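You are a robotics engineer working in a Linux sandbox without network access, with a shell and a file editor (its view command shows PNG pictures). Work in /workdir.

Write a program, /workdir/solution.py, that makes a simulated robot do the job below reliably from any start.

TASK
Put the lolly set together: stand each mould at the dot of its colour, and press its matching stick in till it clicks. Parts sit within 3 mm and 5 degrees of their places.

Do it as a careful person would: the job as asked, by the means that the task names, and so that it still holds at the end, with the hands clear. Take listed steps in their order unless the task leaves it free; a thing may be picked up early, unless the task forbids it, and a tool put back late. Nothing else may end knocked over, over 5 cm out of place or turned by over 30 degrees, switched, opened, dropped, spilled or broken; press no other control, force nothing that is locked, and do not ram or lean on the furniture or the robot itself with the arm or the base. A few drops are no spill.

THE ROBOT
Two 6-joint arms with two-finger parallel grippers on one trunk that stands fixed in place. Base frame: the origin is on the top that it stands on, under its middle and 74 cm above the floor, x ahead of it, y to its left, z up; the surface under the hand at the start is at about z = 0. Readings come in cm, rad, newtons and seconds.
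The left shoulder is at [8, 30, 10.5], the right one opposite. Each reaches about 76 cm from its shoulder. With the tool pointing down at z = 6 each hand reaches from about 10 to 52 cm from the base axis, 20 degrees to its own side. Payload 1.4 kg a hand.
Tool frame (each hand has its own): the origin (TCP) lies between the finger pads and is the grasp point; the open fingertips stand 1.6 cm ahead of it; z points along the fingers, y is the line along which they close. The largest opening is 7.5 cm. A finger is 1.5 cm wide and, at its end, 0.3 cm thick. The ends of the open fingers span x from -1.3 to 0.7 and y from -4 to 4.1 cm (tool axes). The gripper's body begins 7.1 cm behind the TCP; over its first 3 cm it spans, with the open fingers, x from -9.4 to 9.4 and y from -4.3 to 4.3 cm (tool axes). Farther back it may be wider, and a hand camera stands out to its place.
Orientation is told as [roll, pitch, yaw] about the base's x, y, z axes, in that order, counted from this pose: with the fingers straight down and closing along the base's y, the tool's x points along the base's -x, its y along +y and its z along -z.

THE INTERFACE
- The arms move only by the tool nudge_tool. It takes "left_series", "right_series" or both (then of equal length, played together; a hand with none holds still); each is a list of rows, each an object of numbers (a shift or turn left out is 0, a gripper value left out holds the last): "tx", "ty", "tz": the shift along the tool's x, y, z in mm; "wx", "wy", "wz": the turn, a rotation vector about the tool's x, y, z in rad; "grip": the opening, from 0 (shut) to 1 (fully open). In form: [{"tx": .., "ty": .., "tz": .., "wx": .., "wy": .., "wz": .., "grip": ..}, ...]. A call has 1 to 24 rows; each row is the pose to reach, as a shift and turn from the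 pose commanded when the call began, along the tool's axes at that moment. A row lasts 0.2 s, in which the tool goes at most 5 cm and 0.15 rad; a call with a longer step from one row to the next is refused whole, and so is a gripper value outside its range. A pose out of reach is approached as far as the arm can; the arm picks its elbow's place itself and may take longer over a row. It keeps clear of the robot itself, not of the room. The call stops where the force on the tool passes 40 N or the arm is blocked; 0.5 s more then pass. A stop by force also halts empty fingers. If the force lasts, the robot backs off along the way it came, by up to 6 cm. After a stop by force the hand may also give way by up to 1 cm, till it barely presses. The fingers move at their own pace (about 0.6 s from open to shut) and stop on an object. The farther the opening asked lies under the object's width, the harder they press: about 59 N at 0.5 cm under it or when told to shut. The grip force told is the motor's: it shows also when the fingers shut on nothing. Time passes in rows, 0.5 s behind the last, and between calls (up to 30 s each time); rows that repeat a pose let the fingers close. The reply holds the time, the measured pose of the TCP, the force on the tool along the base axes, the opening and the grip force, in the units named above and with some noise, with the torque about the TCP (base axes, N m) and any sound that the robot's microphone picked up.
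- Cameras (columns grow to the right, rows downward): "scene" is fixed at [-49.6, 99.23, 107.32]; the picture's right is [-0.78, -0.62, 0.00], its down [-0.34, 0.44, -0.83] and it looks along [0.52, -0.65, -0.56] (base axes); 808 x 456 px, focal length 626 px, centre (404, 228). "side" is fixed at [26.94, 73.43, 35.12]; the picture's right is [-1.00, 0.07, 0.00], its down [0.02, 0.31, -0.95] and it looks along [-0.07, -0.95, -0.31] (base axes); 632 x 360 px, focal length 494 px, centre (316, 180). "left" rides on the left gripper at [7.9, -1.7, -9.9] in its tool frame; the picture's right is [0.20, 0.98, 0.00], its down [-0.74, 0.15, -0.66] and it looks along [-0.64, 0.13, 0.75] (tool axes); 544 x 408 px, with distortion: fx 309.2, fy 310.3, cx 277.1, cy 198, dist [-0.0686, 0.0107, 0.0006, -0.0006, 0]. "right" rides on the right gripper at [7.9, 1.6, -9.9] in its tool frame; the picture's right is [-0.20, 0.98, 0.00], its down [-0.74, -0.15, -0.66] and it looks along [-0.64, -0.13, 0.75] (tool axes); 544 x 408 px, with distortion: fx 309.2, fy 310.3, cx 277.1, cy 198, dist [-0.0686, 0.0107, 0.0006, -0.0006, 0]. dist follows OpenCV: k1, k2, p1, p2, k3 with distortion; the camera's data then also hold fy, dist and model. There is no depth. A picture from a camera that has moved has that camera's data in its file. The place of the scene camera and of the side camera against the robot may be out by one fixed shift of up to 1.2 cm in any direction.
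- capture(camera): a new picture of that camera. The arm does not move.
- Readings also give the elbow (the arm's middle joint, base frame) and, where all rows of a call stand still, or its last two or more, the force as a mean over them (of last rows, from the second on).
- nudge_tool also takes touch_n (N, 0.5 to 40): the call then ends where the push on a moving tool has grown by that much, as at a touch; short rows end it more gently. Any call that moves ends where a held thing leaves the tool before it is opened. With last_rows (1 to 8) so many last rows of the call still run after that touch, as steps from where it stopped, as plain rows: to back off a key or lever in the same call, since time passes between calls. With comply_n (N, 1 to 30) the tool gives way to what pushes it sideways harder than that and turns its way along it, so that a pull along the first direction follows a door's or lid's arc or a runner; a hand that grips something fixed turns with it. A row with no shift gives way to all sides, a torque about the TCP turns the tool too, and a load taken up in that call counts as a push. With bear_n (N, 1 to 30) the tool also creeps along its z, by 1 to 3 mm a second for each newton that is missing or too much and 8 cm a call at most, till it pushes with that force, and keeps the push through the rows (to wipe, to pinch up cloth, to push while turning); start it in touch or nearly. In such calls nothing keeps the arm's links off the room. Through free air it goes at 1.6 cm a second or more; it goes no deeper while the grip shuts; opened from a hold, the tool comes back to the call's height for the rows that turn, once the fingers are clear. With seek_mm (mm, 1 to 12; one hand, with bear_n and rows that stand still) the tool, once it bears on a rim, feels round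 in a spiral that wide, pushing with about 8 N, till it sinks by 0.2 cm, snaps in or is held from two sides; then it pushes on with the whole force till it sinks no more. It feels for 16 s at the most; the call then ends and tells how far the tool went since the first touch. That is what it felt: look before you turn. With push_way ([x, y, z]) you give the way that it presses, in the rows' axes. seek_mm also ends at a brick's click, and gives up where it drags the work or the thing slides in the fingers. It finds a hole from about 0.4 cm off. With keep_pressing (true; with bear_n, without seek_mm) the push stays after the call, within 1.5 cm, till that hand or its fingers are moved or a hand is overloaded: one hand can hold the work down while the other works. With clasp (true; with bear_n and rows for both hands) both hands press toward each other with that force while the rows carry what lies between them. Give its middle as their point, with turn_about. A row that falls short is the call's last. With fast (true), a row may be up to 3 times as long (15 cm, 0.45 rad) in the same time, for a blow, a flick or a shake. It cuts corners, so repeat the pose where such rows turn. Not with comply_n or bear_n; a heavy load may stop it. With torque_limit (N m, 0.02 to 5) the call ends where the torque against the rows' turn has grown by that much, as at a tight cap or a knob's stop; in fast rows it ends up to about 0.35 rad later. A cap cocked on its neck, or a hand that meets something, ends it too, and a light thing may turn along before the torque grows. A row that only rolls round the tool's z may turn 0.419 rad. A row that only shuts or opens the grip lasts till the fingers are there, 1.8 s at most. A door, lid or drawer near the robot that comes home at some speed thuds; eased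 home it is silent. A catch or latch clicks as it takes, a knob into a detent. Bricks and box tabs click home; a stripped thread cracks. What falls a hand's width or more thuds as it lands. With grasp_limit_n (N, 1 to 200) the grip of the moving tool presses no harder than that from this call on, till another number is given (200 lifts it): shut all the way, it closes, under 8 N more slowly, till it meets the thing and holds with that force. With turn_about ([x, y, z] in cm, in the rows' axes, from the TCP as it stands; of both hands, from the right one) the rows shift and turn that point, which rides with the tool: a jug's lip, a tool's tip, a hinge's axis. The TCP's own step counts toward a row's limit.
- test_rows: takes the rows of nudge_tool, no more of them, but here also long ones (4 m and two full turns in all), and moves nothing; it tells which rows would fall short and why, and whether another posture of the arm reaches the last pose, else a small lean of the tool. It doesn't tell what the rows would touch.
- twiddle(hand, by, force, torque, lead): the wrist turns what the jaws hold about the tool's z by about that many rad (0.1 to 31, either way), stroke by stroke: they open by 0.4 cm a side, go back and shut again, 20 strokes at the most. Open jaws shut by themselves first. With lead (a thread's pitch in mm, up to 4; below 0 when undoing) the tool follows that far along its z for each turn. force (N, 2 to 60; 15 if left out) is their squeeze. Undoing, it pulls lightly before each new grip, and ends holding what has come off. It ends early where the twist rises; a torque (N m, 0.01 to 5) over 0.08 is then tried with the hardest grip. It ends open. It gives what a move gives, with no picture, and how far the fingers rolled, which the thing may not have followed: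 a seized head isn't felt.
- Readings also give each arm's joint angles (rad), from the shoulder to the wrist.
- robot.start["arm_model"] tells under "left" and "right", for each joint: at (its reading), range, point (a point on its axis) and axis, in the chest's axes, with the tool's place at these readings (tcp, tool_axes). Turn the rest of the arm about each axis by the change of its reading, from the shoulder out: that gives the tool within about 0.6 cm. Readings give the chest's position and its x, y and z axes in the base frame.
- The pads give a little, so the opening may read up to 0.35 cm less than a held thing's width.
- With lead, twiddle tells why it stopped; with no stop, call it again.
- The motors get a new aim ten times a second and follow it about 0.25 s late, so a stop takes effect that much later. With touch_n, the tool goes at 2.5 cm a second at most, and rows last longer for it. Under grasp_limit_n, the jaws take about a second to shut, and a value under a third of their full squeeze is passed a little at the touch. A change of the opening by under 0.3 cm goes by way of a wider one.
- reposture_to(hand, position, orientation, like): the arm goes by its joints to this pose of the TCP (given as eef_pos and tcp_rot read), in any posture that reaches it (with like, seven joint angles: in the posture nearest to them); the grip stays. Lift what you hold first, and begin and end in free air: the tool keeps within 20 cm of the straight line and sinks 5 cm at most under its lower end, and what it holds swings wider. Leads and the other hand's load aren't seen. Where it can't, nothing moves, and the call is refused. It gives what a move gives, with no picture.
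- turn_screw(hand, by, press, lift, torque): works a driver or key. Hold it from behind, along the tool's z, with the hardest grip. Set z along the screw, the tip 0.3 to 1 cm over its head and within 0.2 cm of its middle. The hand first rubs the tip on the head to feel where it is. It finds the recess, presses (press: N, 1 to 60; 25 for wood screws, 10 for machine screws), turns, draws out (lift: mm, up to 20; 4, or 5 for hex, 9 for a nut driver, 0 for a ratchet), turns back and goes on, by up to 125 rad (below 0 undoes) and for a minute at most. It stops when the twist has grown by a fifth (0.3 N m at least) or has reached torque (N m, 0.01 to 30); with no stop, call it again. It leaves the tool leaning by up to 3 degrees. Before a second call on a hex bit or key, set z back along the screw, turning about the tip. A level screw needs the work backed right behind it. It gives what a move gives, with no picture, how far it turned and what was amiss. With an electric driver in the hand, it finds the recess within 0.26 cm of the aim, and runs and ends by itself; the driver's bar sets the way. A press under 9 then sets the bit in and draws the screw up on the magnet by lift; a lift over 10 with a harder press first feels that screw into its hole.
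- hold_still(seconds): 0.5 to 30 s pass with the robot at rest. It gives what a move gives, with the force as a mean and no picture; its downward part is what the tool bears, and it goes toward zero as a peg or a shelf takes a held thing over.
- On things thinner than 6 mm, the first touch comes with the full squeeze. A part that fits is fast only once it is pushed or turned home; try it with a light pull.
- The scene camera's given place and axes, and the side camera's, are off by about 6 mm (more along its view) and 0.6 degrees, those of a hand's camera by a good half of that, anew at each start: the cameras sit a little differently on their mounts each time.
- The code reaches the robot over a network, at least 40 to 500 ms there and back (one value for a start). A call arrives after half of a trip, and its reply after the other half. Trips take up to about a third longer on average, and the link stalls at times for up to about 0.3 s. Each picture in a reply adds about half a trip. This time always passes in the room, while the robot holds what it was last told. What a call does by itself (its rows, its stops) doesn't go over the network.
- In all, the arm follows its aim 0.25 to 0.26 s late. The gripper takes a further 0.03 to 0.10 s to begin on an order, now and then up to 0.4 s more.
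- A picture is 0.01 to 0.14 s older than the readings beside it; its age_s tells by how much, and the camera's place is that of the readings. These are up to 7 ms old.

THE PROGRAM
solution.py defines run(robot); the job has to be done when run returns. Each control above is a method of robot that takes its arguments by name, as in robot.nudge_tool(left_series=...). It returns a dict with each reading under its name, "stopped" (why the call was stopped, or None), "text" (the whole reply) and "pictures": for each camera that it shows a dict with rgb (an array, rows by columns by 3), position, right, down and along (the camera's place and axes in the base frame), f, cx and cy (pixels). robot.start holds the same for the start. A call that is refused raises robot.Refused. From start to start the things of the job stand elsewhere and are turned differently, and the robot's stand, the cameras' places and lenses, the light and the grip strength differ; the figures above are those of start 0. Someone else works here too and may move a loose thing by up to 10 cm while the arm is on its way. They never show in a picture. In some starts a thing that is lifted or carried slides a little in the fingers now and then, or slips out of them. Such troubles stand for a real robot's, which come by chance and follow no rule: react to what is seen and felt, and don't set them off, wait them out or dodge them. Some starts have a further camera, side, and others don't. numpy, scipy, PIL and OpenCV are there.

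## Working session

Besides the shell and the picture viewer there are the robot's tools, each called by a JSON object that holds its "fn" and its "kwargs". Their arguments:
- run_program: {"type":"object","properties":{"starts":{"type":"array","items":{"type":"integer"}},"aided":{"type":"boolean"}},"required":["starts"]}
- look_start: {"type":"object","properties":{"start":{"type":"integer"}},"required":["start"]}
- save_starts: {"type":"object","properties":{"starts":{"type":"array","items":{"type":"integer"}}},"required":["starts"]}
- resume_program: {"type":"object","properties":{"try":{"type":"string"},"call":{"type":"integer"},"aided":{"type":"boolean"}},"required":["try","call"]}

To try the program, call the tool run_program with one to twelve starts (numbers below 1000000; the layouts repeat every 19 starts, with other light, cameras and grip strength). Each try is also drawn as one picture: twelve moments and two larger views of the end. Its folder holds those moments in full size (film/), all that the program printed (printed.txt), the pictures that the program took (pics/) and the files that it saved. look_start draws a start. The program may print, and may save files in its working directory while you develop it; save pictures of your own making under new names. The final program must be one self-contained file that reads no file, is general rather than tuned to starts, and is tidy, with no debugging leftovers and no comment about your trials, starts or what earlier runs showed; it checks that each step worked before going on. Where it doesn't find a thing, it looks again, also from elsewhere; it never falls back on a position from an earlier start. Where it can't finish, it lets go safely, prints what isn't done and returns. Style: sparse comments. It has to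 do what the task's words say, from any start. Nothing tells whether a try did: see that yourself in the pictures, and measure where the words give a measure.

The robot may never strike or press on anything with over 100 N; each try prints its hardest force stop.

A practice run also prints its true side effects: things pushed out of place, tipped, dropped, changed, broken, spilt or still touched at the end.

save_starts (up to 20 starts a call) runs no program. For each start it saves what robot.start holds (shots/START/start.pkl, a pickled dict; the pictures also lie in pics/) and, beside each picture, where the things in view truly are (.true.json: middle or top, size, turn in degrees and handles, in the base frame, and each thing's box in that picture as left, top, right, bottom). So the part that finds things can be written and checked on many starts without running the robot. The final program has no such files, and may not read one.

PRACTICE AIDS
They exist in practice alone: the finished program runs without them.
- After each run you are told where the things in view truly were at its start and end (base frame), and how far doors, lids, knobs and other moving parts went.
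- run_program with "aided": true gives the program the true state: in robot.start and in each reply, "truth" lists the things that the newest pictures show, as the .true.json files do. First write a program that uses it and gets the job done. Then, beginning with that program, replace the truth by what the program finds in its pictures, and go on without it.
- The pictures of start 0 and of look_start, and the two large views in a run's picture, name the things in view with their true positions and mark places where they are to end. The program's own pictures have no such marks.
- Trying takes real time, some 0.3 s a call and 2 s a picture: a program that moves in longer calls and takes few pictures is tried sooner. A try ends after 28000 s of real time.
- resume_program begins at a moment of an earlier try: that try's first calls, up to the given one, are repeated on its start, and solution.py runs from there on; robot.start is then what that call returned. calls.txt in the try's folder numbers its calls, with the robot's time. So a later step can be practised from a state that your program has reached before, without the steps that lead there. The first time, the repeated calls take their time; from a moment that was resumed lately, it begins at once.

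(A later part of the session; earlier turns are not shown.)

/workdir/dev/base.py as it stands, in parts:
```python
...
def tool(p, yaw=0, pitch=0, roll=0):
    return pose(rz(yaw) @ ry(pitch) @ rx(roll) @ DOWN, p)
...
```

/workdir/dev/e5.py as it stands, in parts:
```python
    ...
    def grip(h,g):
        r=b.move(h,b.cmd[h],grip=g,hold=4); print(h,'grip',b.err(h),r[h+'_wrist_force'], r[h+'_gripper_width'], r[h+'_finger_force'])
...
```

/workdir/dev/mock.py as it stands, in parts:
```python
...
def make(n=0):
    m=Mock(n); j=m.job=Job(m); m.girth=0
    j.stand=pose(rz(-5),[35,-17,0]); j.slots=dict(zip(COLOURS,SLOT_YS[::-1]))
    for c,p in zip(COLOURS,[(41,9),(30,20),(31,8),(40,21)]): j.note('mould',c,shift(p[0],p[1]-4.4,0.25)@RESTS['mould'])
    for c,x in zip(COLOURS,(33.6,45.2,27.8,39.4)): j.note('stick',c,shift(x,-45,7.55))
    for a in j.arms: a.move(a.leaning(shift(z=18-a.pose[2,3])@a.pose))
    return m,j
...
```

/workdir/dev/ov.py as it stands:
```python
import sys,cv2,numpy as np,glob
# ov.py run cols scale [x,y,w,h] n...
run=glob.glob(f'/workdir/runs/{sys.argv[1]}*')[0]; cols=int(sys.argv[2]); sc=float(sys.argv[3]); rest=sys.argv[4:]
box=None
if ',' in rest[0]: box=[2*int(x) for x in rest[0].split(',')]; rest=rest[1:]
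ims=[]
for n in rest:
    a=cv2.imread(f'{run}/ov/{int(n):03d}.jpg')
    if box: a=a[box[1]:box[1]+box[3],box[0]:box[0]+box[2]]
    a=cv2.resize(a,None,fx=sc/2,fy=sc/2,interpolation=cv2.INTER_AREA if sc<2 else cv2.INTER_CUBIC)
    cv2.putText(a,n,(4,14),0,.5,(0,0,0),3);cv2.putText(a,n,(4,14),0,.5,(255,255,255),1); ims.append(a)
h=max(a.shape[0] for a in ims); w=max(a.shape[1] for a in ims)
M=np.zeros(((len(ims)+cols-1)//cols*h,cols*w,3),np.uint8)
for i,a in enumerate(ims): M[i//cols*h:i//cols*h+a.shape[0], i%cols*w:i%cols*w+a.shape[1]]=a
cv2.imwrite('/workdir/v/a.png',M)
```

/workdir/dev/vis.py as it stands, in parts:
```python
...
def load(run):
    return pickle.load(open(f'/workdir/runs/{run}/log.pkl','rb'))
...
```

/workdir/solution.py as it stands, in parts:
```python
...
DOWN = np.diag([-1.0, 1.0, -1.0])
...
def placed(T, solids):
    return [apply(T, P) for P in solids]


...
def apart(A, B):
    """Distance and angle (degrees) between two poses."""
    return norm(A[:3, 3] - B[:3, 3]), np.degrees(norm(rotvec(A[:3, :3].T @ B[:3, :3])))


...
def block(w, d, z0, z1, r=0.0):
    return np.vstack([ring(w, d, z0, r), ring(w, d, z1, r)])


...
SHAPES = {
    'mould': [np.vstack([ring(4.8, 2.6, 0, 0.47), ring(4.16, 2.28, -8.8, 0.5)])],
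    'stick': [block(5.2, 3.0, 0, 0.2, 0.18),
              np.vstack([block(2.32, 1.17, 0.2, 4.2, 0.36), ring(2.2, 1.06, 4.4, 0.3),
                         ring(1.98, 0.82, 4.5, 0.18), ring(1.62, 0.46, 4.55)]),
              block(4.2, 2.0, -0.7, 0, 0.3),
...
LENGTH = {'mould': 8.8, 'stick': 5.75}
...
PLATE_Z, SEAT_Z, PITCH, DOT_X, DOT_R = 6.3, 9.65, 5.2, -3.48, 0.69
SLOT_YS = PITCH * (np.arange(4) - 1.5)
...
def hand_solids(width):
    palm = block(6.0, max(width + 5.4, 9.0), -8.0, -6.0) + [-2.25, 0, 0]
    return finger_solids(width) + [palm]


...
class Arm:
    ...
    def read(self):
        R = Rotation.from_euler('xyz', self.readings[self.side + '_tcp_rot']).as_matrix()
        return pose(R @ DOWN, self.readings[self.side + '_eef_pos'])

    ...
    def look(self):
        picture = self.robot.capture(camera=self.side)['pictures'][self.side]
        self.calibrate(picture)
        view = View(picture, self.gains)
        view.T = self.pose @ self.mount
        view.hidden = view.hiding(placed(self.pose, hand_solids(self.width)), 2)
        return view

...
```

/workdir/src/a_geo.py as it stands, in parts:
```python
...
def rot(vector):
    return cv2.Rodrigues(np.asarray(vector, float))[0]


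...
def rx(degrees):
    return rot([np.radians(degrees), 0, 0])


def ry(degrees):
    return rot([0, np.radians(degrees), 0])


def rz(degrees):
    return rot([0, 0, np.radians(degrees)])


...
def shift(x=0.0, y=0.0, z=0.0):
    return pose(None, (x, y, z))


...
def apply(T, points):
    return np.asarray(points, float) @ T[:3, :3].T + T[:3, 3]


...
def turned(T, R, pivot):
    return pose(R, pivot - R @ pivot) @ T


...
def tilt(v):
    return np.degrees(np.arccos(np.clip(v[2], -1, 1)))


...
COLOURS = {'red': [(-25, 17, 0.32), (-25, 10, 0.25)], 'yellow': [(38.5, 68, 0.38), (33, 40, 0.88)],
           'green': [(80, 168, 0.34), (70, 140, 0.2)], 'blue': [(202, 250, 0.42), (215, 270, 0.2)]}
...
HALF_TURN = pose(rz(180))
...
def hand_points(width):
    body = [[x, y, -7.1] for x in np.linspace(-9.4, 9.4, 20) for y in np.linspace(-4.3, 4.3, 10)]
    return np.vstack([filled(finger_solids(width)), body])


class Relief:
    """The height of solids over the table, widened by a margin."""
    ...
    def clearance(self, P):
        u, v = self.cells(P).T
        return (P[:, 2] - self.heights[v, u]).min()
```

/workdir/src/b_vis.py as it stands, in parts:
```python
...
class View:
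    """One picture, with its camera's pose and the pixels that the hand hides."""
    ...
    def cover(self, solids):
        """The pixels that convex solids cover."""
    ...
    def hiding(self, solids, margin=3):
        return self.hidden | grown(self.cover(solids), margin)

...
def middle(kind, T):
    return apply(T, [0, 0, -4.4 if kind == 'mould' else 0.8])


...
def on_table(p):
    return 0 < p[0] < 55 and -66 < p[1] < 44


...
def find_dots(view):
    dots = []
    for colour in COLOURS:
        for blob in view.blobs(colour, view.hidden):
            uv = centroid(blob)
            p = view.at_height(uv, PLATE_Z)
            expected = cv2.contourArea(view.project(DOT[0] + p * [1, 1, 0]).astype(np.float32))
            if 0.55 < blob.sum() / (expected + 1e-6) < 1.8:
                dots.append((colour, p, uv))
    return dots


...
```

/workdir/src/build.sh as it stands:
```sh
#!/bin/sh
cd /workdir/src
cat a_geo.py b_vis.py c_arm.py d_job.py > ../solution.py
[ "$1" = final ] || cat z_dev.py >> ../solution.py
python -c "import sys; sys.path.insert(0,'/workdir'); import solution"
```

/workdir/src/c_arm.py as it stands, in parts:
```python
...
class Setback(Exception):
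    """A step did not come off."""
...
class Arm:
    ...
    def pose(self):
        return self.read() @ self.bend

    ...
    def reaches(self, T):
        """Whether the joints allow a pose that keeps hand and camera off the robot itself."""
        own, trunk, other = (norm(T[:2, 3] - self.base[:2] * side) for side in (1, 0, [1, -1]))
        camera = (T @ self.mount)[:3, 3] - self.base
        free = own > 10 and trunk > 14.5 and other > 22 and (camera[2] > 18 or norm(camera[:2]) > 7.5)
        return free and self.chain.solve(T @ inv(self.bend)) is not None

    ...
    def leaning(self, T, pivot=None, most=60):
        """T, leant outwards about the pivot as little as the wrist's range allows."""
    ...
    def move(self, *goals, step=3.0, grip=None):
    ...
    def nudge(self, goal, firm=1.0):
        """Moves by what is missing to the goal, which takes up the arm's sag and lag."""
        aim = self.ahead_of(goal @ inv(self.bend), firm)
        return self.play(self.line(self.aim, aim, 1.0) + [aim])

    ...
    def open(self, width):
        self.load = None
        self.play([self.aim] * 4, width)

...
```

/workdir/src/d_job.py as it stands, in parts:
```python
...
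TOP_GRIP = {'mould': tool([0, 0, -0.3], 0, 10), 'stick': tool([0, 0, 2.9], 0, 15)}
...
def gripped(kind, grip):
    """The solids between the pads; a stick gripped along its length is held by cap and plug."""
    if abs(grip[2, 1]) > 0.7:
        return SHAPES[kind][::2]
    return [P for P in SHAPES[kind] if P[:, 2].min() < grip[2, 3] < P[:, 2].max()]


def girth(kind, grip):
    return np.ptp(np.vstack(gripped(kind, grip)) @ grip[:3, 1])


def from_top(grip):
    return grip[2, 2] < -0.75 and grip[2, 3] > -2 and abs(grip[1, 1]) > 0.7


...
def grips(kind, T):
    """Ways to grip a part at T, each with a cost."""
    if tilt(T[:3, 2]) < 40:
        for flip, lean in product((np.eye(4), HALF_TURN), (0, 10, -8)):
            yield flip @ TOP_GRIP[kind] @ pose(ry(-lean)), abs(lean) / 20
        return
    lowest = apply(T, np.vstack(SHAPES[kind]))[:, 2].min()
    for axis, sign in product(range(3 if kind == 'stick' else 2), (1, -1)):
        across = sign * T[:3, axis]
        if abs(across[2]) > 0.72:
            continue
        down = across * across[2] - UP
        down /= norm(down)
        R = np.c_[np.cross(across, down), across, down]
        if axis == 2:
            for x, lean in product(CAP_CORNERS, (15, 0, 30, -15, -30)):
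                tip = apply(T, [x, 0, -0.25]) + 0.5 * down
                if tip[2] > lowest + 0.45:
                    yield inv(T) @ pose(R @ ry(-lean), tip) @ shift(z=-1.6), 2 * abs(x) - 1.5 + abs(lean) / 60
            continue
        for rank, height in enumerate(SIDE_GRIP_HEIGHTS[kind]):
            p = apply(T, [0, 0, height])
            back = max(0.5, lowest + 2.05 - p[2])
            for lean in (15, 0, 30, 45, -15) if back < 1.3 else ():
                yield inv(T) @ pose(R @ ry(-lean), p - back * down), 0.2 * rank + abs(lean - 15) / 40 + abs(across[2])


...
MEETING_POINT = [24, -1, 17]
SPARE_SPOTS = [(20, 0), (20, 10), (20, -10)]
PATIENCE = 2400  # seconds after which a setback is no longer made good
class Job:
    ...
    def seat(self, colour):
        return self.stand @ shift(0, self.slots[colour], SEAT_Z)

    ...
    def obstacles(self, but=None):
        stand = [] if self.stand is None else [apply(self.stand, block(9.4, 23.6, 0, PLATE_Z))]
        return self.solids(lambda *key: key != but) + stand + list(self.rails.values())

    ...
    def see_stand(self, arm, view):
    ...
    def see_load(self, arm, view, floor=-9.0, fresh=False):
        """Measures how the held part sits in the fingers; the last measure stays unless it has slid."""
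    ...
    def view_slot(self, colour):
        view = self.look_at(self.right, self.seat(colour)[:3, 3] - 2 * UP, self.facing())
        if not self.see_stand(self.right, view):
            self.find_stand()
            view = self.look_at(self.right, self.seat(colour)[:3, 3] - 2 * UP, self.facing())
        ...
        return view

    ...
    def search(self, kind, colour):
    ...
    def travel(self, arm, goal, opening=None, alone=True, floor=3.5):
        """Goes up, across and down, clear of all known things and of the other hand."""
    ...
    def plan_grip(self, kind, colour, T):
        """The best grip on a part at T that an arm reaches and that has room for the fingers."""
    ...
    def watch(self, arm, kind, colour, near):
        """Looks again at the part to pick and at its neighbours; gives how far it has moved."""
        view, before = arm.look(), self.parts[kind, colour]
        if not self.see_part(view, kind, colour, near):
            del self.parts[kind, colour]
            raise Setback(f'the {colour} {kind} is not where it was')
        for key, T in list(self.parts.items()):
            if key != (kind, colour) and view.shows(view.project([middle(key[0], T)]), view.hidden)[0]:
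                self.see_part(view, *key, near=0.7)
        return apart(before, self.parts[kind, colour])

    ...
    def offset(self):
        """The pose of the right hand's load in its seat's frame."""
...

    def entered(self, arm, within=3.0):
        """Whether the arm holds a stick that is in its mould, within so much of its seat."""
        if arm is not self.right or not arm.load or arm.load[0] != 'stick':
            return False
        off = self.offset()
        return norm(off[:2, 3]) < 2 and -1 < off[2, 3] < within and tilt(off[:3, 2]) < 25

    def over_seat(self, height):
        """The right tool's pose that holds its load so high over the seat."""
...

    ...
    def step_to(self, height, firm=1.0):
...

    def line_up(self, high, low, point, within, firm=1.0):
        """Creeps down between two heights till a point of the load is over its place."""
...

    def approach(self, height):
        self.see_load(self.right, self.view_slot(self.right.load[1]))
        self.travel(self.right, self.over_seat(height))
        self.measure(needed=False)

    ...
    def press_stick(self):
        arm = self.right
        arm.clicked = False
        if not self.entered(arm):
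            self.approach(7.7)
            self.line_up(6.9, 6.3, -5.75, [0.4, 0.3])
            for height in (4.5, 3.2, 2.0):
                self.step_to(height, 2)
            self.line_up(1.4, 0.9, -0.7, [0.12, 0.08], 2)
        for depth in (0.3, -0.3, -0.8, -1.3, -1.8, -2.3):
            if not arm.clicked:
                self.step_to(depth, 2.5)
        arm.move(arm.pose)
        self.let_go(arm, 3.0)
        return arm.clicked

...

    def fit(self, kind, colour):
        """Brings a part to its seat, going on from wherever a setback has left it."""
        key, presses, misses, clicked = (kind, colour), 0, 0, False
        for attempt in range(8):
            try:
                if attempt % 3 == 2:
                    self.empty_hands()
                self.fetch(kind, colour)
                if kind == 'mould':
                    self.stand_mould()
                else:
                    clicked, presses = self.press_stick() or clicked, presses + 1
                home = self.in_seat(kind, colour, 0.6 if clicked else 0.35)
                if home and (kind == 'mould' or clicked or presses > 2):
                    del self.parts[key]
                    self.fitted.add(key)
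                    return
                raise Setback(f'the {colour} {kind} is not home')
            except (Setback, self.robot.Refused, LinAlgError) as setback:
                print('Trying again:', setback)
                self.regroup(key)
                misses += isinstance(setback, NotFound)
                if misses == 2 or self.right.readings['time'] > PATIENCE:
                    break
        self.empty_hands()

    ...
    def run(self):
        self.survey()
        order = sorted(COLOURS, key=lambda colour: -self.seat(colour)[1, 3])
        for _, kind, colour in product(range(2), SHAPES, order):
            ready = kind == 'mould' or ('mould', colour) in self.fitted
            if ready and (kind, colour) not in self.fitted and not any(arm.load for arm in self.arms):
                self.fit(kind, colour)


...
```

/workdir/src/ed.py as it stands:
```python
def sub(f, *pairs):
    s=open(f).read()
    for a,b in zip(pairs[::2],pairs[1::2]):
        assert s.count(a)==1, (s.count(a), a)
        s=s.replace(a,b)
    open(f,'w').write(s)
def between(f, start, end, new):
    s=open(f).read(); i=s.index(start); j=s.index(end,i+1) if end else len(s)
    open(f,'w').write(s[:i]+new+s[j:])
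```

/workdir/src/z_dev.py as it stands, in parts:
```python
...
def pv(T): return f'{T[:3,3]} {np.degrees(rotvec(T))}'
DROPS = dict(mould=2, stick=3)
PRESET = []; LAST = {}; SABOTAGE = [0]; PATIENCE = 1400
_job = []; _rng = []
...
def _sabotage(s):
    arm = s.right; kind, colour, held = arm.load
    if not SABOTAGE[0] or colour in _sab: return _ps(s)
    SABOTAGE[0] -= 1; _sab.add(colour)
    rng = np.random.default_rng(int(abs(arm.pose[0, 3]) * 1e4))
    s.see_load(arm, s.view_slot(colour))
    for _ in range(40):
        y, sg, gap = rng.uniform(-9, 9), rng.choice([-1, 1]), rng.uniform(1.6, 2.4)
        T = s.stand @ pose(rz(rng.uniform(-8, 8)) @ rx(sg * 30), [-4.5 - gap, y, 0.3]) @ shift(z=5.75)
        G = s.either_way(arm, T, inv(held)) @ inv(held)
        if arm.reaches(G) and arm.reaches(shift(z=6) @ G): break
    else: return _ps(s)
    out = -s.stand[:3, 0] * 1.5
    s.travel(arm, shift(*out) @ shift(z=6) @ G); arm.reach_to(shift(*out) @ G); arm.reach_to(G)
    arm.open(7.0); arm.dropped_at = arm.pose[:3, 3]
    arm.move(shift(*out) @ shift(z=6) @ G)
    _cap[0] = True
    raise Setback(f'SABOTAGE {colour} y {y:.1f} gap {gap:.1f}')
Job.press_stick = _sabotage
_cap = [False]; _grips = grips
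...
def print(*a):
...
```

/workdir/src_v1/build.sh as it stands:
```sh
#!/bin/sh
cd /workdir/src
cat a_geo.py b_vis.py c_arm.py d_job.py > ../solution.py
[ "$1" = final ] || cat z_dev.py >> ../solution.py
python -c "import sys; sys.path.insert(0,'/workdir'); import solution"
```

```bash
cd /workdir; awk -v a=358 -v b=380 '{n=$1; sub("#","",n); n+=0} (n>=a && n<=b)' runs/030_start85/trace.txt | grep "yellow stick\|SEATED" | cut -c1-175;  awk -v a=478 -v b=575 '{n=$1; sub("#","",n); n+=0} (n>=a && n<=b)' runs/030_start88/trace.txt | grep "TEXT\|SEATED\|PRINT\|INJECT" | cut -c1-175; python dev/ov.py 030_start85 2 0.8 362 366 368 370
```

```text
  #362 SEATED False stick 0.35 [-0.    0.27 -0.37] [-2.74 -0.66  0.42] as stick 0.35 0.93
  #370 find yellow stick 0.91 mid [ 40.61 -17.16  11.35] zaxis [0.29 0.2  0.93] xhead 141.4 ([40.0, -17.4, 10.2], -124.0)
#370 PRINT Trying again: there is no way to grip the yellow stick
  #372 SEATED False stick 0.32 [-0.    0.25 -0.4 ] [-3.5  -1.12  0.42] as stick 0.32 0.94
  #380 find yellow stick 0.86 mid [ 40.58 -17.14  11.38] zaxis [0.28 0.2  0.94] xhead 142.1 ([40.0, -17.4, 10.2], -124.0)
#380 PRINT Trying again: there is no way to grip the yellow stick
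  #481 TEXT None ['heard: snap']
#482 INJECT ('stick', 'green') right [39.12, -17.5, 12.11]
  #483 TEXT injected []
#483 PRINT Trying again: the right arm was stopped: injected
  #512 SEATED True stick 0.80 [0.02 0.01 0.01] [ 0.11 -0.34 -0.85] as stick 0.80 0.98
#512 PRINT Trying again: the green stick is not home
  #542 SEATED True stick 0.82 [ 0.02 -0.    0.01] [ 0.07 -0.39 -0.82] as stick 0.82 0.98
#542 PRINT Trying again: the green stick is not home
  #568 SEATED True stick 0.82 [0.02 0.01 0.08] [ 0.09 -0.57 -0.9 ] as stick 0.82 0.98
```

View /workdir/v/a.png

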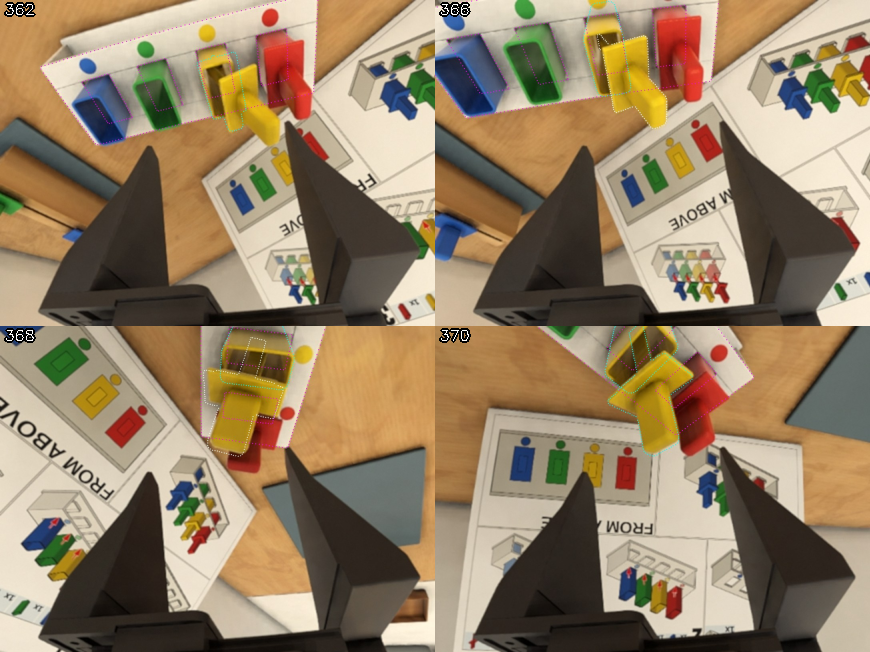

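```bash
cd /workdir; cat > dev/t85.py <<'E'
import sys; sys.path.insert(0,'/workdir/dev')
from mock import *
def scene(yaw,x,y,c,sg,done):
    m,j=make(); j.stand=pose(rz(yaw),[x,y,0])
    for k in COLOURS: del j.parts['mould',k]; j.fitted.add(('mould',k))
    for k in done: del j.parts['stick',k]; j.fitted.add(('stick',k))
    T=j.seat(c)@pose(rx(-21*sg),[0,1.55*sg,0.95]); j.parts['stick',c]=T
    return j,T
j,T=scene(-35,37.5,-20.2,'yellow',1,['red'])
print(middle('stick',T),T[:3,2])
rel=Relief(j.obstacles(('stick','yellow')),0,0)
for g,c in list(grips('stick',T))[:6]: print(c,j.right.reaches(T@g),j.left.reaches(T@g),[round(rel.clearance(apply(T@g,hand_points(w))),1) for w in (3.8,2.8,2)])
for yaw,x,y in ((-35,37.5,-20.2),(25,38.6,-19.2),(9,32,-12.9),(5,39,-16.9)):
    row=[]
    for i,c in enumerate(COLOURS):
        for sg in (1,-1):
            j,T=scene(yaw,x,y,c,sg,list(COLOURS)[:i])
            try: g=j.plan_grip('stick',c,T); row.append(f'{g.arm.side[0]}{np.degrees(np.arcsin(abs(g.tool[2,1]))):.0f}/{g.opening:.1f}')
            except Setback: row.append('--')
    print(yaw,row)
E
python dev/t85.py
```

```text
Traceback (most recent call last):
  File "/workdir/dev/t85.py", line 10, in <module>
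    print(middle('stick',T),T[:3,2])
    ~~~~~^^^^^^^^^^^^^^^^^^^^^^^^^^^
  File "/workdir/solution.py", line 1661, in print
    if a[0] == 'Stopped:': tr(traceback.format_exc())
       ^^^^^^^^^^^^^^^^^^
ValueError: The truth value of an array with more than one element is ambiguous. Use a.any() or a.all()
```

```bash
cd /workdir; sed -i 's/^from mock import \*/from mock import *\nfrom builtins import print/' dev/t85.py; python dev/t85.py
```

```text
[ 40.04 -16.57  11.35] [0.21 0.29 0.93]
0.0 False False [np.float64(-2.4), np.float64(-1.4), np.float64(-0.4)]
0.5 False False [np.float64(-2.4), np.float64(-1.5), np.float64(-0.4)]
0.4 False False [np.float64(-2.3), np.float64(-1.3), np.float64(-0.5)]
0.0 False False [np.float64(-2.4), np.float64(-1.4), np.float64(-0.6)]
0.5 False False [np.float64(-2.2), np.float64(-1.5), np.float64(-0.0)]
0.4 False False [np.float64(-2.3), np.float64(-1.3), np.float64(-0.8)]
-35 ['--', 'r0/3.8', '--', 'r0/3.8', '--', 'r0/3.8', 'r0/2.0', 'r0/3.8']
25 ['r0/3.8', 'r0/3.8', 'r0/2.0', 'r0/3.8', 'r0/2.0', 'r0/3.8', 'r0/2.0', 'r0/3.8']
9 ['r0/3.8', 'r0/3.8', 'r0/2.0', 'r0/3.8', 'r0/2.0', 'r0/3.8', 'r0/2.0', 'r0/3.8']
5 ['r0/3.8', 'r0/3.8', 'r0/2.0', 'r0/3.8', 'r0/2.0', 'r0/3.8', 'r0/2.0', 'r0/3.8']
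```

```bash
cd /workdir/src; python - <<'E'
from ed import *
sub('d_job.py',
"""    return np.ptp(np.vstack(gripped(kind, grip)) @ grip[:3, 1])
""","""    return np.ptp(np.vstack(gripped(kind, grip))[:, abs(grip[:3, 1]).argmax()])
""",
"""        for flip, lean in product((np.eye(4), HALF_TURN), (0, 10, -8)):
            yield flip @ TOP_GRIP[kind] @ pose(ry(-lean)), abs(lean) / 20
""","""        rolls = [roll for roll in (0, 9, -9, 18, -18) if abs(roll) <= tilt(T[:3, 2])]
        for flip, lean, roll in product((np.eye(4), HALF_TURN), (0, 10, -8), rolls):
            yield flip @ TOP_GRIP[kind] @ pose(ry(-lean) @ rx(roll)), abs(lean) / 20 + abs(roll) / 9
""",
"""                self.step_to(height, 2)
            self.line_up(1.4, 0.9, -0.7, [0.12, 0.08], 2)
""","""                self.step_to(height, 2)
        if not self.entered(arm, 0.7):
            self.line_up(1.4, 0.9, -0.7, [0.12, 0.08], 2)
""")
between('z_dev.py', "    for _ in range(40):\n        y, sg", "Job.press_stick = _sabotage", """    s.approach(7.7); s.line_up(6.9, 6.3, -5.75, [0.4, 0.3]); s.step_to(4.5, 2); s.step_to(2.8, 2)
    sg = 1 if rng.random() < 0.75 else -1
    arm.nudge(shift(*(s.stand[:3, 1] * sg * 1.0)) @ arm.pose)
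    arm.nudge(turned(arm.pose, rot(s.stand[:3, 0] * -sg * 0.12), s.seat(colour)[:3, 3] + sg * s.stand[:3, 1]))
    arm.open(4.0); arm.dropped_at = arm.pose[:3, 3]
    arm.move(arm.leaning(shift(z=6) @ arm.pose))
    raise Setback(f'SABOTAGE {colour} {sg}')
""")
sub('z_dev.py', "DROPS = dict(mould=2, stick=3)", "DROPS = {}", "SABOTAGE = [0];", "SABOTAGE = [4];")
E
./build.sh; cd ..; python dev/t85.py | tail -4
```

```text
-35 ['r16/3.8', 'r0/3.8', 'r8/2.0', 'r0/3.8', 'r8/2.0', 'r0/3.8', 'r0/2.0', 'r0/3.8']
25 ['r0/3.8', 'r0/3.8', 'r9/2.0', 'r0/3.8', 'r8/2.0', 'r0/3.8', 'r9/2.0', 'r0/3.8']
9 ['r0/3.8', 'r0/3.8', 'r0/2.0', 'r0/3.8', 'r9/2.0', 'r0/3.8', 'r9/2.0', 'r0/3.8']
5 ['r0/3.8', 'r0/3.8', 'r9/2.0', 'r0/3.8', 'r8/2.0', 'r0/3.8', 'r9/2.0', 'r0/3.8']
```

{"fn": "run_program", "kwargs": {"starts": [85,91,98], "aided": true}}

```text
start 85: the program ran to its end; ended at 1906 s after 1050 calls; force stops 0; side effects: lolly stick blue is still touched; picture: runs/031_start85/film.png
truly, at the start (base frame, cm): lolly stand middle [37.4, -20.2, 3.2], turned -125.0 degrees; red lolly mould middle [42.7, 8.3, 2.0], turned -93.0 degrees; yellow lolly mould middle [33.3, 21.2, 2.0], turned -93.0 degrees; green lolly mould middle [32.7, 8.8, 2.0], turned -93.0 degrees; blue lolly mould middle [43.3, 20.7, 2.0], turned -93.0 degrees; red lolly stick middle [34.4, -47.9, 7.0], turned -105.0 degrees; yellow lolly stick middle [46.4, -51.0, 7.0], turned -105.0 degrees; green lolly stick middle [28.4, -46.3, 7.0], turned -105.0 degrees; blue lolly stick middle [40.4, -49.5, 7.0], turned -105.0 degrees; mould board middle [38.0, 14.8, 0.4], turned -93.0 degrees; stick board middle [37.4, -48.7, 3.4], turned -105.0 degrees; wooden tray middle [40.0, 62.2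, 1.3], turned -90.0 degrees; folded green t-shirt middle [11.6, 60.8, 3.0], turned -89.0 degrees; folded green t-shirt middle [12.1, 61.3, 1.0], turned -91.0 degrees
truly, at the end (base frame, cm): lolly stand middle [37.8, -19.9, 3.2], turned -126.0 degrees; red lolly mould middle [13.8, 8.8, 1.2], turned 142.0 degrees; yellow lolly mould middle [14.1, 14.7, 2.2], turned 54.0 degrees; green lolly mould middle [29.8, -11.4, 1.2], turned 26.0 degrees; blue lolly mould middle [19.8, -43.8, 14.6], turned -94.0 degrees; red lolly stick middle [8.0, 7.1, 1.7], turned 157.0 degrees; yellow lolly stick middle [21.8, 4.1, 1.7], turned -62.0 degrees; green lolly stick middle [21.5, -11.5, 2.8], turned 28.0 degrees; blue lolly stick middle [19.7, -42.7, 19.7], turned -94.0 degrees; stick board middle [37.4, -48.7, 3.4], turned -105.0 degrees; mould board middle [38.0, 14.8, 0.4], turned -93.0 degrees; folded green t-shirt middle [11.6, 60.8, 3.0], turned -89.0 degrees; folded green t-shirt middle [12.1, 61.3, 1.0], turned -91.0 degrees; wooden tray middle [40.0, 62.2, 1.3], turned -90.0 degrees
#275 Trying again: SABOTAGE red 1
#337 Trying again: the red stick is not home
#340 Trying again: the red stick is not where it was
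#363 Trying again: the red stick is not where it was
#547 Trying again: the red stick is not found
#764 Trying again: the red stick is not where it was
#801 Trying again: SABOTAGE yellow -1
#834 Trying again: SABOTAGE green 1
#868 Trying again: SABOTAGE blue 1
#924 Trying again: the right hand cannot reach [ 96. -20.  23.]
#964 Trying again: the stand is not seen
#1012 Trying again: the stand is not seen
#1047 Trying again: the stand is not seen
#1050 Not in place: red stick, yellow stick, green stick, blue stick
#1050 calls 1050 cpu 168

start 91: the program ran to its end; ended at 845 s after 658 calls; force stops 0; side effects: none; picture: runs/031_start91/film.png
truly, at the start (base frame, cm): lolly stand middle [38.9, -17.9, 3.2], turned -112.0 degrees; red lolly mould middle [42.3, 9.0, 2.0], turned -86.0 degrees; yellow lolly mould middle [31.5, 20.7, 2.0], turned -86.0 degrees; green lolly mould middle [32.4, 8.4, 2.0], turned -86.0 degrees; blue lolly mould middle [41.5, 21.4, 2.0], turned -86.0 degrees; red lolly stick middle [34.0, -44.5, 7.0], turned -106.0 degrees; yellow lolly stick middle [45.9, -48.0, 7.0], turned -106.0 degrees; green lolly stick middle [28.1, -42.8, 7.0], turned -106.0 degrees; blue lolly stick middle [40.0, -46.3, 7.0], turned -106.0 degrees; mould board middle [36.9, 14.9, 0.4], turned -86.0 degrees; stick board middle [37.0, -45.4, 3.4], turned -106.0 degrees; wooden tray middle [40.0, 62.2, 1.3], turned -90.0 degrees; folded green t-shirt middle [11.6, 60.8, 3.0], turned -89.0 degrees; folded green t-shirt middle [12.1, 61.3, 1.0], turned -91.0 degrees
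truly, at the end (base frame, cm): lolly stand middle [39.5, -15.9, 3.2], turned -112.0 degrees; red lolly mould middle [42.5, -8.7, 5.3], turned -112.0 degrees; yellow lolly mould middle [40.4, -13.5, 5.3], turned -112.0 degrees; green lolly mould middle [38.6, -18.3, 5.3], turned -112.0 degrees; blue lolly mould middle [36.5, -23.0, 5.3], turned -112.0 degrees; red lolly stick middle [42.5, -8.7, 9.2], turned -113.0 degrees; yellow lolly stick middle [40.5, -13.5, 9.2], turned -113.0 degrees; green lolly stick middle [38.6, -18.3, 9.2], turned -113.0 degrees; blue lolly stick middle [36.5, -23.0, 9.1], turned 67.0 degrees; stick board middle [37.0, -45.4, 3.4], turned -106.0 degrees; mould board middle [36.9, 14.9, 0.4], turned -86.0 degrees; folded green t-shirt middle [11.6, 60.8, 3.0], turned -89.0 degrees; folded green t-shirt middle [12.1, 61.3, 1.0], turned -91.0 degrees; wooden tray middle [40.0, 62.2, 1.3], turned -90.0 degrees
#279 Trying again: SABOTAGE red -1
#360 Trying again: SABOTAGE yellow 1
#453 Trying again: SABOTAGE green 1
#458 Trying again: the green stick is not where it was
#506 Trying again: the stand is not seen
#562 Trying again: SABOTAGE blue 1
#658 The lolly set is together.
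#658 calls 658 cpu 63

start 98: the program ran to its end; ended at 1343 s after 746 calls; force stops 0; side effects: none; picture: runs/031_start98/film.png
truly, at the start (base frame, cm): lolly stand middle [37.3, -14.8, 3.2], turned -110.0 degrees; red lolly mould middle [41.1, 9.6, 2.0], turned -84.0 degrees; yellow lolly mould middle [29.9, 20.9, 2.0], turned -84.0 degrees; green lolly mould middle [31.1, 8.6, 2.0], turned -84.0 degrees; blue lolly mould middle [39.8, 21.9, 2.0], turned -84.0 degrees; red lolly stick middle [33.2, -47.0, 7.0], turned -90.0 degrees; yellow lolly stick middle [45.5, -47.0, 7.0], turned -91.0 degrees; green lolly stick middle [27.0, -47.0, 7.0], turned -90.0 degrees; blue lolly stick middle [39.4, -47.0, 7.0], turned -90.0 degrees; mould board middle [35.5, 15.2, 0.4], turned -84.0 degrees; stick board middle [36.3, -47.0, 3.4], turned -90.0 degrees; wooden tray middle [40.0, 62.2, 1.3], turned -90.0 degrees; folded green t-shirt middle [11.6, 60.8, 3.0], turned -89.0 degrees; folded green t-shirt middle [12.1, 61.3, 1.0], turned -91.0 degrees
truly, at the end (base frame, cm): lolly stand middle [37.9, -14.8, 3.2], turned -107.0 degrees; red lolly mould middle [40.1, -7.4, 5.3], turned -107.0 degrees; yellow lolly mould middle [38.7, -12.3, 5.3], turned -107.0 degrees; green lolly mould middle [37.1, -17.2, 5.3], turned -107.0 degrees; blue lolly mould middle [35.7, -22.2, 5.3], turned -107.0 degrees; red lolly stick middle [42.4, -6.7, 10.4], turned -107.0 degrees; yellow lolly stick middle [38.7, -12.3, 9.2], turned -107.0 degrees; green lolly stick middle [37.2, -17.2, 9.2], turned -107.0 degrees; blue lolly stick middle [35.7, -22.3, 9.2], turned -107.0 degrees; stick board middle [36.3, -47.0, 3.4], turned -90.0 degrees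; mould board middle [35.5, 15.2, 0.4], turned -84.0 degrees; folded green t-shirt middle [11.6, 60.8, 3.0], turned -89.0 degrees; folded green t-shirt middle [12.1, 61.3, 1.0], turned -91.0 degrees; wooden tray middle [40.0, 62.2, 1.3], turned -90.0 degrees
#281 Trying again: SABOTAGE red -1
#292 Trying again: there is no way to grip the red stick
#302 Trying again: there is no way to grip the red stick
#312 Trying again: there is no way to grip the red stick
#322 Trying again: there is no way to grip the red stick
#332 Trying again: there is no way to grip the red stick
#342 Trying again: there is no way to grip the red stick
#354 Trying again: there is no way to grip the red stick
#394 Trying again: SABOTAGE yellow 1
#429 Trying again: the part is beside its place
#497 Trying again: SABOTAGE green -1
#569 Trying again: SABOTAGE blue -1
#633 Trying again: there is no way to grip the red stick
#649 Trying again: the red stick is not where it was
#665 Trying again: the red stick is not where it was
#678 Trying again: there is no way to grip the red stick
#694 Trying again: the red stick is not where it was
#713 Trying again: the red stick is not where it was
#730 Trying again: the red stick is not where it was
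#743 Trying again: the red stick is not where it was
#746 Not in place: red stick
#746 calls 746 cpu 166
```

```bash
cd /workdir; f() { awk -v a=$2 -v b=$3 '{n=$1; sub("#","",n); n+=0} (n>=a && n<=b)' runs/031_start$1/trace.txt | grep "$4 stick\|SEATED\|PLAN\|PRINT\|== lay\|== hand\|== press\| load " | cut -c1-150; }; f 85 275 316 red | head -22; echo; f 85 868 930 blue | head -24; echo;  f 98 281 292 red; python dev/ov.py 031_start85 3 0.66 278 286 294 300 304 312; ls runs/031_start85/ov | awk -F. '$1>274 && $1<320 {printf $1" "}'
```

```text
#275 PRINT Trying again: SABOTAGE red 1
  #278 SEATED False stick 0.00 [ 0.14  0.02 -1.24] [ 3.16 -5.22  0.28] as stick 0.00 0.94
  #288 find red stick 0.62 mid [ 44.17 -16.13  11.92] zaxis [ 0.34 -0.42  0.84] xhead 144.2 ([43.4, -15.6, 11.0], -129.0)
  #288 PLAN 1.6 right at [0.  0.  2.9] z [-0.42 -0.16 -0.9 ] y [ 0.07 -0.99  0.14] open 3.8
  #290 find red stick 0.84 mid [ 44.08 -16.08  11.87] zaxis [ 0.34 -0.42  0.84] xhead 144.3 ([43.4, -15.6, 11.0], -129.0)
  #290 PLAN 1.6 right at [0.  0.  2.9] z [-0.42 -0.16 -0.9 ] y [ 0.07 -0.99  0.14] open 3.8
  #294 find red stick 0.94 mid [ 44.03 -16.06  11.95] zaxis [ 0.34 -0.42  0.84] xhead 144.2 ([43.4, -15.6, 11.0], -129.0)
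  #299 find red stick 0.91 mid [ 43.97 -15.99  12.13] zaxis [ 0.34 -0.42  0.84] xhead 144.4 ([43.4, -15.6, 11.0], -129.0)
  #304 load 0.49 px 6553 tool in part [-0.05 -0.05  2.83] lean 25.9
#304 t=438.9 == press_stick []
  #306 load 0.84 px 6553 tool in part [-0.05 -0.05  2.83] lean 25.9
  #308 load 0.84 px 6553 tool in part [-0.05 -0.05  2.83] lean 25.9
  #310 load 0.82 px 6553 tool in part [-0.05 -0.05  2.83] lean 25.9
  #312 load 0.95 px 6553 tool in part [-0.05 -0.05  2.83] lean 25.9
  #314 load 0.98 px 6553 tool in part [-0.05 -0.05  2.83] lean 25.9
  #316 load 1.00 px 6553 tool in part [-0.05 -0.05  2.83] lean 25.9

#868 PRINT Trying again: SABOTAGE blue 1
  #906 PLAN 0.4 right at [0.  0.  2.9] z [-0.26  0.   -0.97] y [-0. -1.  0.] open 3.8
  #908 PLAN 0.4 right at [0.  0.  2.9] z [-0.26  0.   -0.97] y [-0. -1.  0.] open 3.8
  #924 load 0.94 px 5998 tool in part [ 0.07 -0.03  2.85] lean 15.5
#924 t=1681.9 == press_stick []
#924 PRINT Trying again: the right hand cannot reach [ 96. -20.  23.]
#925 t=1684.8 == lay_down ['right']

#281 PRINT Trying again: SABOTAGE red -1
  #284 SEATED False stick 0.00 [ 0.02  0.16 -0.88] [-0.59 -0.03 -0.64] as stick 0.00 0.99
  #292 find red stick 0.78 mid [43.14 -7.44 12.82] zaxis [ 0.49 -0.08  0.87] xhead 149.5 ([42.3, -7.4, 11.1], -112.0)
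#292 PRINT Trying again: there is no way to grip the red stick
278 280 282 284 286 288 290 294 299 304 306 308 310 312 314 316 318 [ WARN:0@0.030] global loadsave.cpp:275 findDecoder imread_('/workdir/runs/031_start85/ov/300.jpg'): can't open/read file: check file path/integrity
Traceback (most recent call last):
  File "/workdir/dev/ov.py", line 10, in <module>
    a=cv2.resize(a,None,fx=sc/2,fy=sc/2,interpolation=cv2.INTER_AREA if sc<2 else cv2.INTER_CUBIC)
cv2.error: OpenCV(4.12.0) /io/opencv/modules/imgproc/src/resize.cpp:4208: error: (-215:Assertion failed) !ssize.empty() in function 'resize'
```

```bash
cd /workdir; awk -v a=299 -v b=337 '{n=$1; sub("#","",n); n+=0} (n>=a && n<=b)' runs/031_start85/trace.txt | grep "MEASURE\|SEATED\|TEXT\|#30[0-3] r" | cut -c1-150; python dev/ov.py 031_start85 3 0.66 278 286 299 304 306 337
```

```text
  #300 r n=5 at [ 44.49 -17.11  13.82] off [-0.17  0.11 -0.58] [-0.61  0.3   0.05] F [-0.8 -0.5 -1. ] w 1.09 
  #301 r n=3 at [ 45.16 -17.92  15.76] off [-0.01  0.33 -0.28] [-0.64 -0.72 -0.15] F [-3.1 -0.3 -1.9] w 1.09 
  #302 r n=3 at [ 45.27 -18.95  16.9 ] off [-0.05  0.61 -0.49] [ 0.13 -0.07 -0.2 ] F [0.9 0.1 0.3] w 1.09 
  #303 r n=4 at [ 45.53 -20.71  18.81] off [ 0.18  0.45 -0.9 ] [ 0.41  0.7  -0.39] F [ 2.3 -0.2 -0.3] w 1.09 
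  #308 MEASURE [0.6  0.02 7.53] [-2.51  1.54 -0.52] tip [ 0.44 -0.23  1.78]
  #310 MEASURE [ 0.31 -0.11  6.87] [-0.71  0.77  0.33] tip [ 0.24 -0.19  1.12]
  #312 MEASURE [-0.29 -0.11  4.35] [ 0.32 -0.36 -0.01] tip [-0.26 -0.08 -1.4 ]
  #314 MEASURE [-0.19  0.03  2.74] [ 1.42 -0.43 -0.2 ] tip [-0.14  0.17 -3.01]
  #316 MEASURE [-0.17  0.17  2.17] [-0.69  0.07 -0.1 ] tip [-0.18  0.1  -3.58]
  #318 MEASURE [0.08 0.14 1.64] [-0.51  0.03  0.22] tip [ 0.07  0.09 -4.11]
  #320 MEASURE [0.08 0.04 1.48] [-0.2  -0.01  0.23] tip [ 0.08  0.02 -4.27]
  #322 MEASURE [-0.15 -0.31  0.74] [-0.53  0.33 -0.33] tip [-0.18 -0.36 -5.01]
  #324 MEASURE [-0.01  0.06 -0.6 ] [ 0.51 -0.36 -0.24] tip [ 0.03  0.11 -6.35]
  #326 MEASURE [-0.04 -0.01 -1.14] [ 0.37 -0.38  0.07] tip [ 0.    0.03 -6.89]
  #328 MEASURE [-0.07 -0.02 -1.48] [ 0.25 -0.1  -0.07] tip [-0.06  0.   -7.23]
  #330 MEASURE [ 0.03  0.11 -1.94] [ 0.42  0.06 -0.17] tip [ 0.02  0.15 -7.69]
  #332 MEASURE [-0.06 -0.06 -2.23] [-0.02  0.48 -0.08] tip [-0.11 -0.06 -7.98]
  #337 SEATED False stick 0.18 [ 0.   -0.    0.03] [-0.65  1.11  3.26] as stick 0.18 0.42
```

View /workdir/v/a.png

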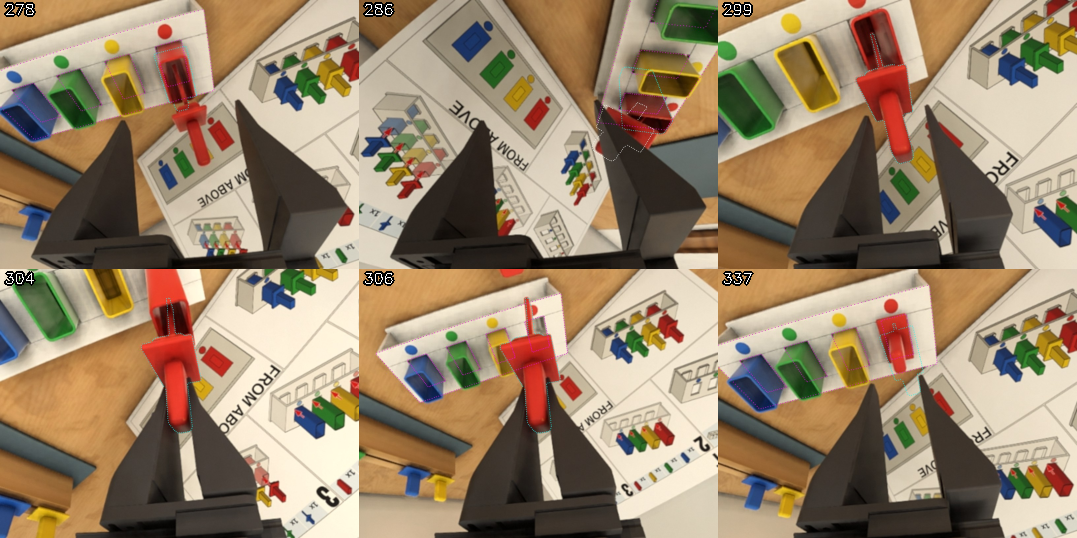

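```bash
cd /workdir/src; python - <<'E'
from ed import *
sub('d_job.py',
"SPARE_SPOTS = [(20, 0), (20, 10), (20, -10)]", "SPARE_SPOTS = [(20, 0), (20, 10), (20, -10), (21, 20), (26, 38)]",
"grip[2, 2] < -0.75 and", "grip[2, 2] < -0.72 and",
"(0, 10, -8), rolls)", "(0, 10, -8, 18, 25), rolls)",
"""        off = self.offset()
        return norm(off[:2, 3]) < 2 and -1 < off[2, 3] < within and tilt(off[:3, 2]) < 25
""","""        off = self.offset()
        tip = apply(off, [0, 0, -LENGTH['stick']])
        return (abs(tip[:2]) < [2.6, 1.5]).all() and -1 < off[2, 3] < within and tilt(off[:3, 2]) < 45
""",
"def entered(self, arm, within=3.0):", "def entered(self, arm, within=3.5):",
"""        view, before = arm.look(), self.parts[kind, colour]
""","""        view, before = arm.look(), self.parts[kind, colour]
        if apart(before, self.seat(colour))[0] < 6:
            self.see_stand(arm, view)
""",
"""        self.see_load(self.right, self.view_slot(self.right.load[1]))
        self.travel(self.right, self.over_seat(height))
""","""        kind, colour, _ = self.right.load
        view = self.view_slot(colour)
        hidden = view.hiding(placed(self.see_load(self.right, view), SHAPES[kind]))
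        mould = view.cover([apply(self.seat(colour), block(4.4, 2.2, PLATE_Z - SEAT_Z, 0))]) & ~hidden
        if kind == 'stick' and mould.sum() > 300 and view.masks[colour][mould].mean() < 0.2:
            self.fitted.discard(('mould', colour))
            raise Setback(f'the {colour} mould has left its slot')
        self.travel(self.right, self.over_seat(height))
""",
"""    def fit(self, kind, colour):
""","""    def due(self, kind, colour):
        return (kind, colour) not in self.fitted and (kind == 'mould' or ('mould', colour) in self.fitted)

    def fit(self, kind, colour):
""",
"if misses == 2 or self.right.readings['time'] > PATIENCE:", "if misses == 2 or not self.due(*key) or self.right.readings['time'] > PATIENCE:",
"""            ready = kind == 'mould' or ('mould', colour) in self.fitted
            if ready and (kind, colour) not in self.fitted and not any(arm.load for arm in self.arms):
""","""            if self.due(kind, colour) and not any(arm.load for arm in self.arms):
""")
sub('b_vis.py', "if 0.55 < blob.sum() / (expected + 1e-6) < 1.8:", "if on_table(p) and 0.55 < blob.sum() / (expected + 1e-6) < 1.8:")
E
./build.sh final; cd ..; cat > dev/tslot.py <<'E'
import sys,pickle,re,glob; sys.path.insert(0,'/workdir')
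from solution import *
base=pickle.load(open('shots/0/start.pkl','rb'))
class R: start=base; Refused=ValueError
for run in sorted(glob.glob('runs/027*'))+['runs/031_start85']:
    moves,st=pickle.load(open(run+'/moves.pkl','rb')); tx=open(run+'/trace.txt').read(); row=[]; c=None
    for line in tx.split('\n'):
        m=re.search(r"== fit \['stick', '(\w+)'",line)
        if m: c=m[1]
        m=re.match(r'#(\d+) .*== press_stick',line)
        if not m: continue
        n=int(m[1]); s=[x for x in re.findall(r'#(\d+) stand \[.*?\] \[(.*?)\] (\S+)',tx) if int(x[0])>n]
        if not s: continue
        n=int(s[0][0]); j=Job(R); a=j.right
        j.stand=pose(rz(float(s[0][2])),[float(x) for x in s[0][1].split()]); j.slots=dict(zip(COLOURS,SLOT_YS[::-1])); j.fitted={('mould',k) for k in COLOURS}
        T=[m for m in moves if m[0]=='right' and m[7]<n][-1][2]
        a.readings['right_eef_pos']=T[:3,3]; a.readings['right_tcp_rot']=Rotation.from_matrix(T[:3,:3]@DOWN).as_euler('xyz')
        pic=dict(base['pictures']['right'],rgb=cv2.resize(cv2.medianBlur(cv2.imread(f'{run}/ov/{n:03d}.jpg'),5),None,fx=.5,fy=.5,interpolation=cv2.INTER_AREA)[...,::-1])
        v=View(pic,np.ones(3)); v.T=a.pose@a.mount; v.hidden=v.hiding(placed(a.pose,hand_solids(1.1)),2)
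        a.load=('stick',c,inv(TOP_GRIP['stick'])); j.see_stand(a,v)
        try: T=j.see_load(a,v)
        except Setback: T=a.pose@a.load[2]
        mould=v.cover([apply(j.seat(c),block(4.4,2.2,PLATE_Z-SEAT_Z,0))])&~v.hiding(placed(T,SHAPES['stick']))
        row.append(f'{c[0]} {mould.sum()} {v.masks[c][mould].mean():.2f}')
    print(run,row)
E
python dev/tslot.py 2>&1 | grep -v Warn
```

```text
  row.append(f'{c[0]} {mould.sum()} {v.masks[c][mould].mean():.2f}')
  ret = ret.dtype.type(ret / rcount)
runs/027_start112 ['r 225 1.00', 'y 297 0.72', 'g 152 0.84', 'b 306 0.84']
runs/027_start113 ['r 697 0.93', 'y 198 0.63', 'g 67 0.75', 'b 166 0.95']
runs/027_start114 ['r 0 nan', 'y 360 0.70', 'g 207 0.82', 'b 247 0.80']
runs/027_start115 ['r 6 1.00', 'y 5 0.20', 'g 0 nan', 'b 0 nan']
runs/027_start116 ['r 74 0.97', 'y 142 0.71', 'g 12 0.08', 'b 48 0.58']
runs/027_start117 ['r 407 0.96', 'y 172 0.74', 'g 202 0.88', 'b 192 0.90']
runs/027_start118 ['r 26 1.00', 'y 108 0.64', 'g 57 0.61', 'b 130 0.85']
runs/027_start119 ['r 161 1.00', 'y 270 0.82', 'g 245 0.93', 'b 326 0.85']
runs/027_start120 ['r 667 1.00', 'y 137 0.72', 'g 88 0.85', 'b 145 0.82']
runs/027_start121 ['r 868 0.99', 'y 215 0.78', 'g 166 0.89', 'b 297 0.70']
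runs/027_start122 ['r 0 nan', 'y 318 0.67', 'g 170 0.81', 'b 68 0.94']
runs/027_start123 ['r 346 0.99', 'y 209 0.77', 'g 119 0.85', 'b 126 0.44']
runs/031_start85 ['r 283 0.13', 'r 2151 0.01', 'y 358 0.76', 'g 354 0.84']
```

```bash
cd /workdir; python - <<'E'
import re,glob
z=[]
for f in glob.glob('runs/02[5-8]*/trace.txt')+glob.glob('runs/030*/trace.txt'):
    on=False
    for l in open(f):
        if '==' in l: on='press_stick' in l or on and 'park' in l
        m=re.search(r'MEASURE \[(.*?)\]',l)
        if on and m: z.append((float(m[1].split()[2]),f[5:16],l.split()[0]))
print(len(z),sorted(z)[:6])
E
cd src; python - <<'E'
from ed import *
between('d_job.py', "        kind, colour, _ = self.right.load\n        view = self.view_slot(colour)", "        self.travel(self.right, self.over_seat(height))", "        self.see_load(self.right, self.view_slot(self.right.load[1]))\n")
sub('d_job.py', """            if not arm.clicked:
                self.step_to(depth, 2.5)
""", """            if not arm.clicked and self.step_to(depth, 2.5)[2, 3] < -1.3:
                self.fitted.discard(('mould', arm.load[1]))
                raise Setback('the mould has left its slot')
""")
sub('z_dev.py', "SABOTAGE = [4]; PATIENCE = 1400", "SABOTAGE = [3]; PATIENCE = 900")
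E
./build.sh
```

```text
1489 [(-0.32, '030_start88', '#507'), (-0.3, '030_start88', '#505'), (-0.29, '030_start88', '#503'), (-0.23, '030_start88', '#501'), (-0.16, '025_start68', '#569'), (-0.15, '028_start80', '#545')]
```

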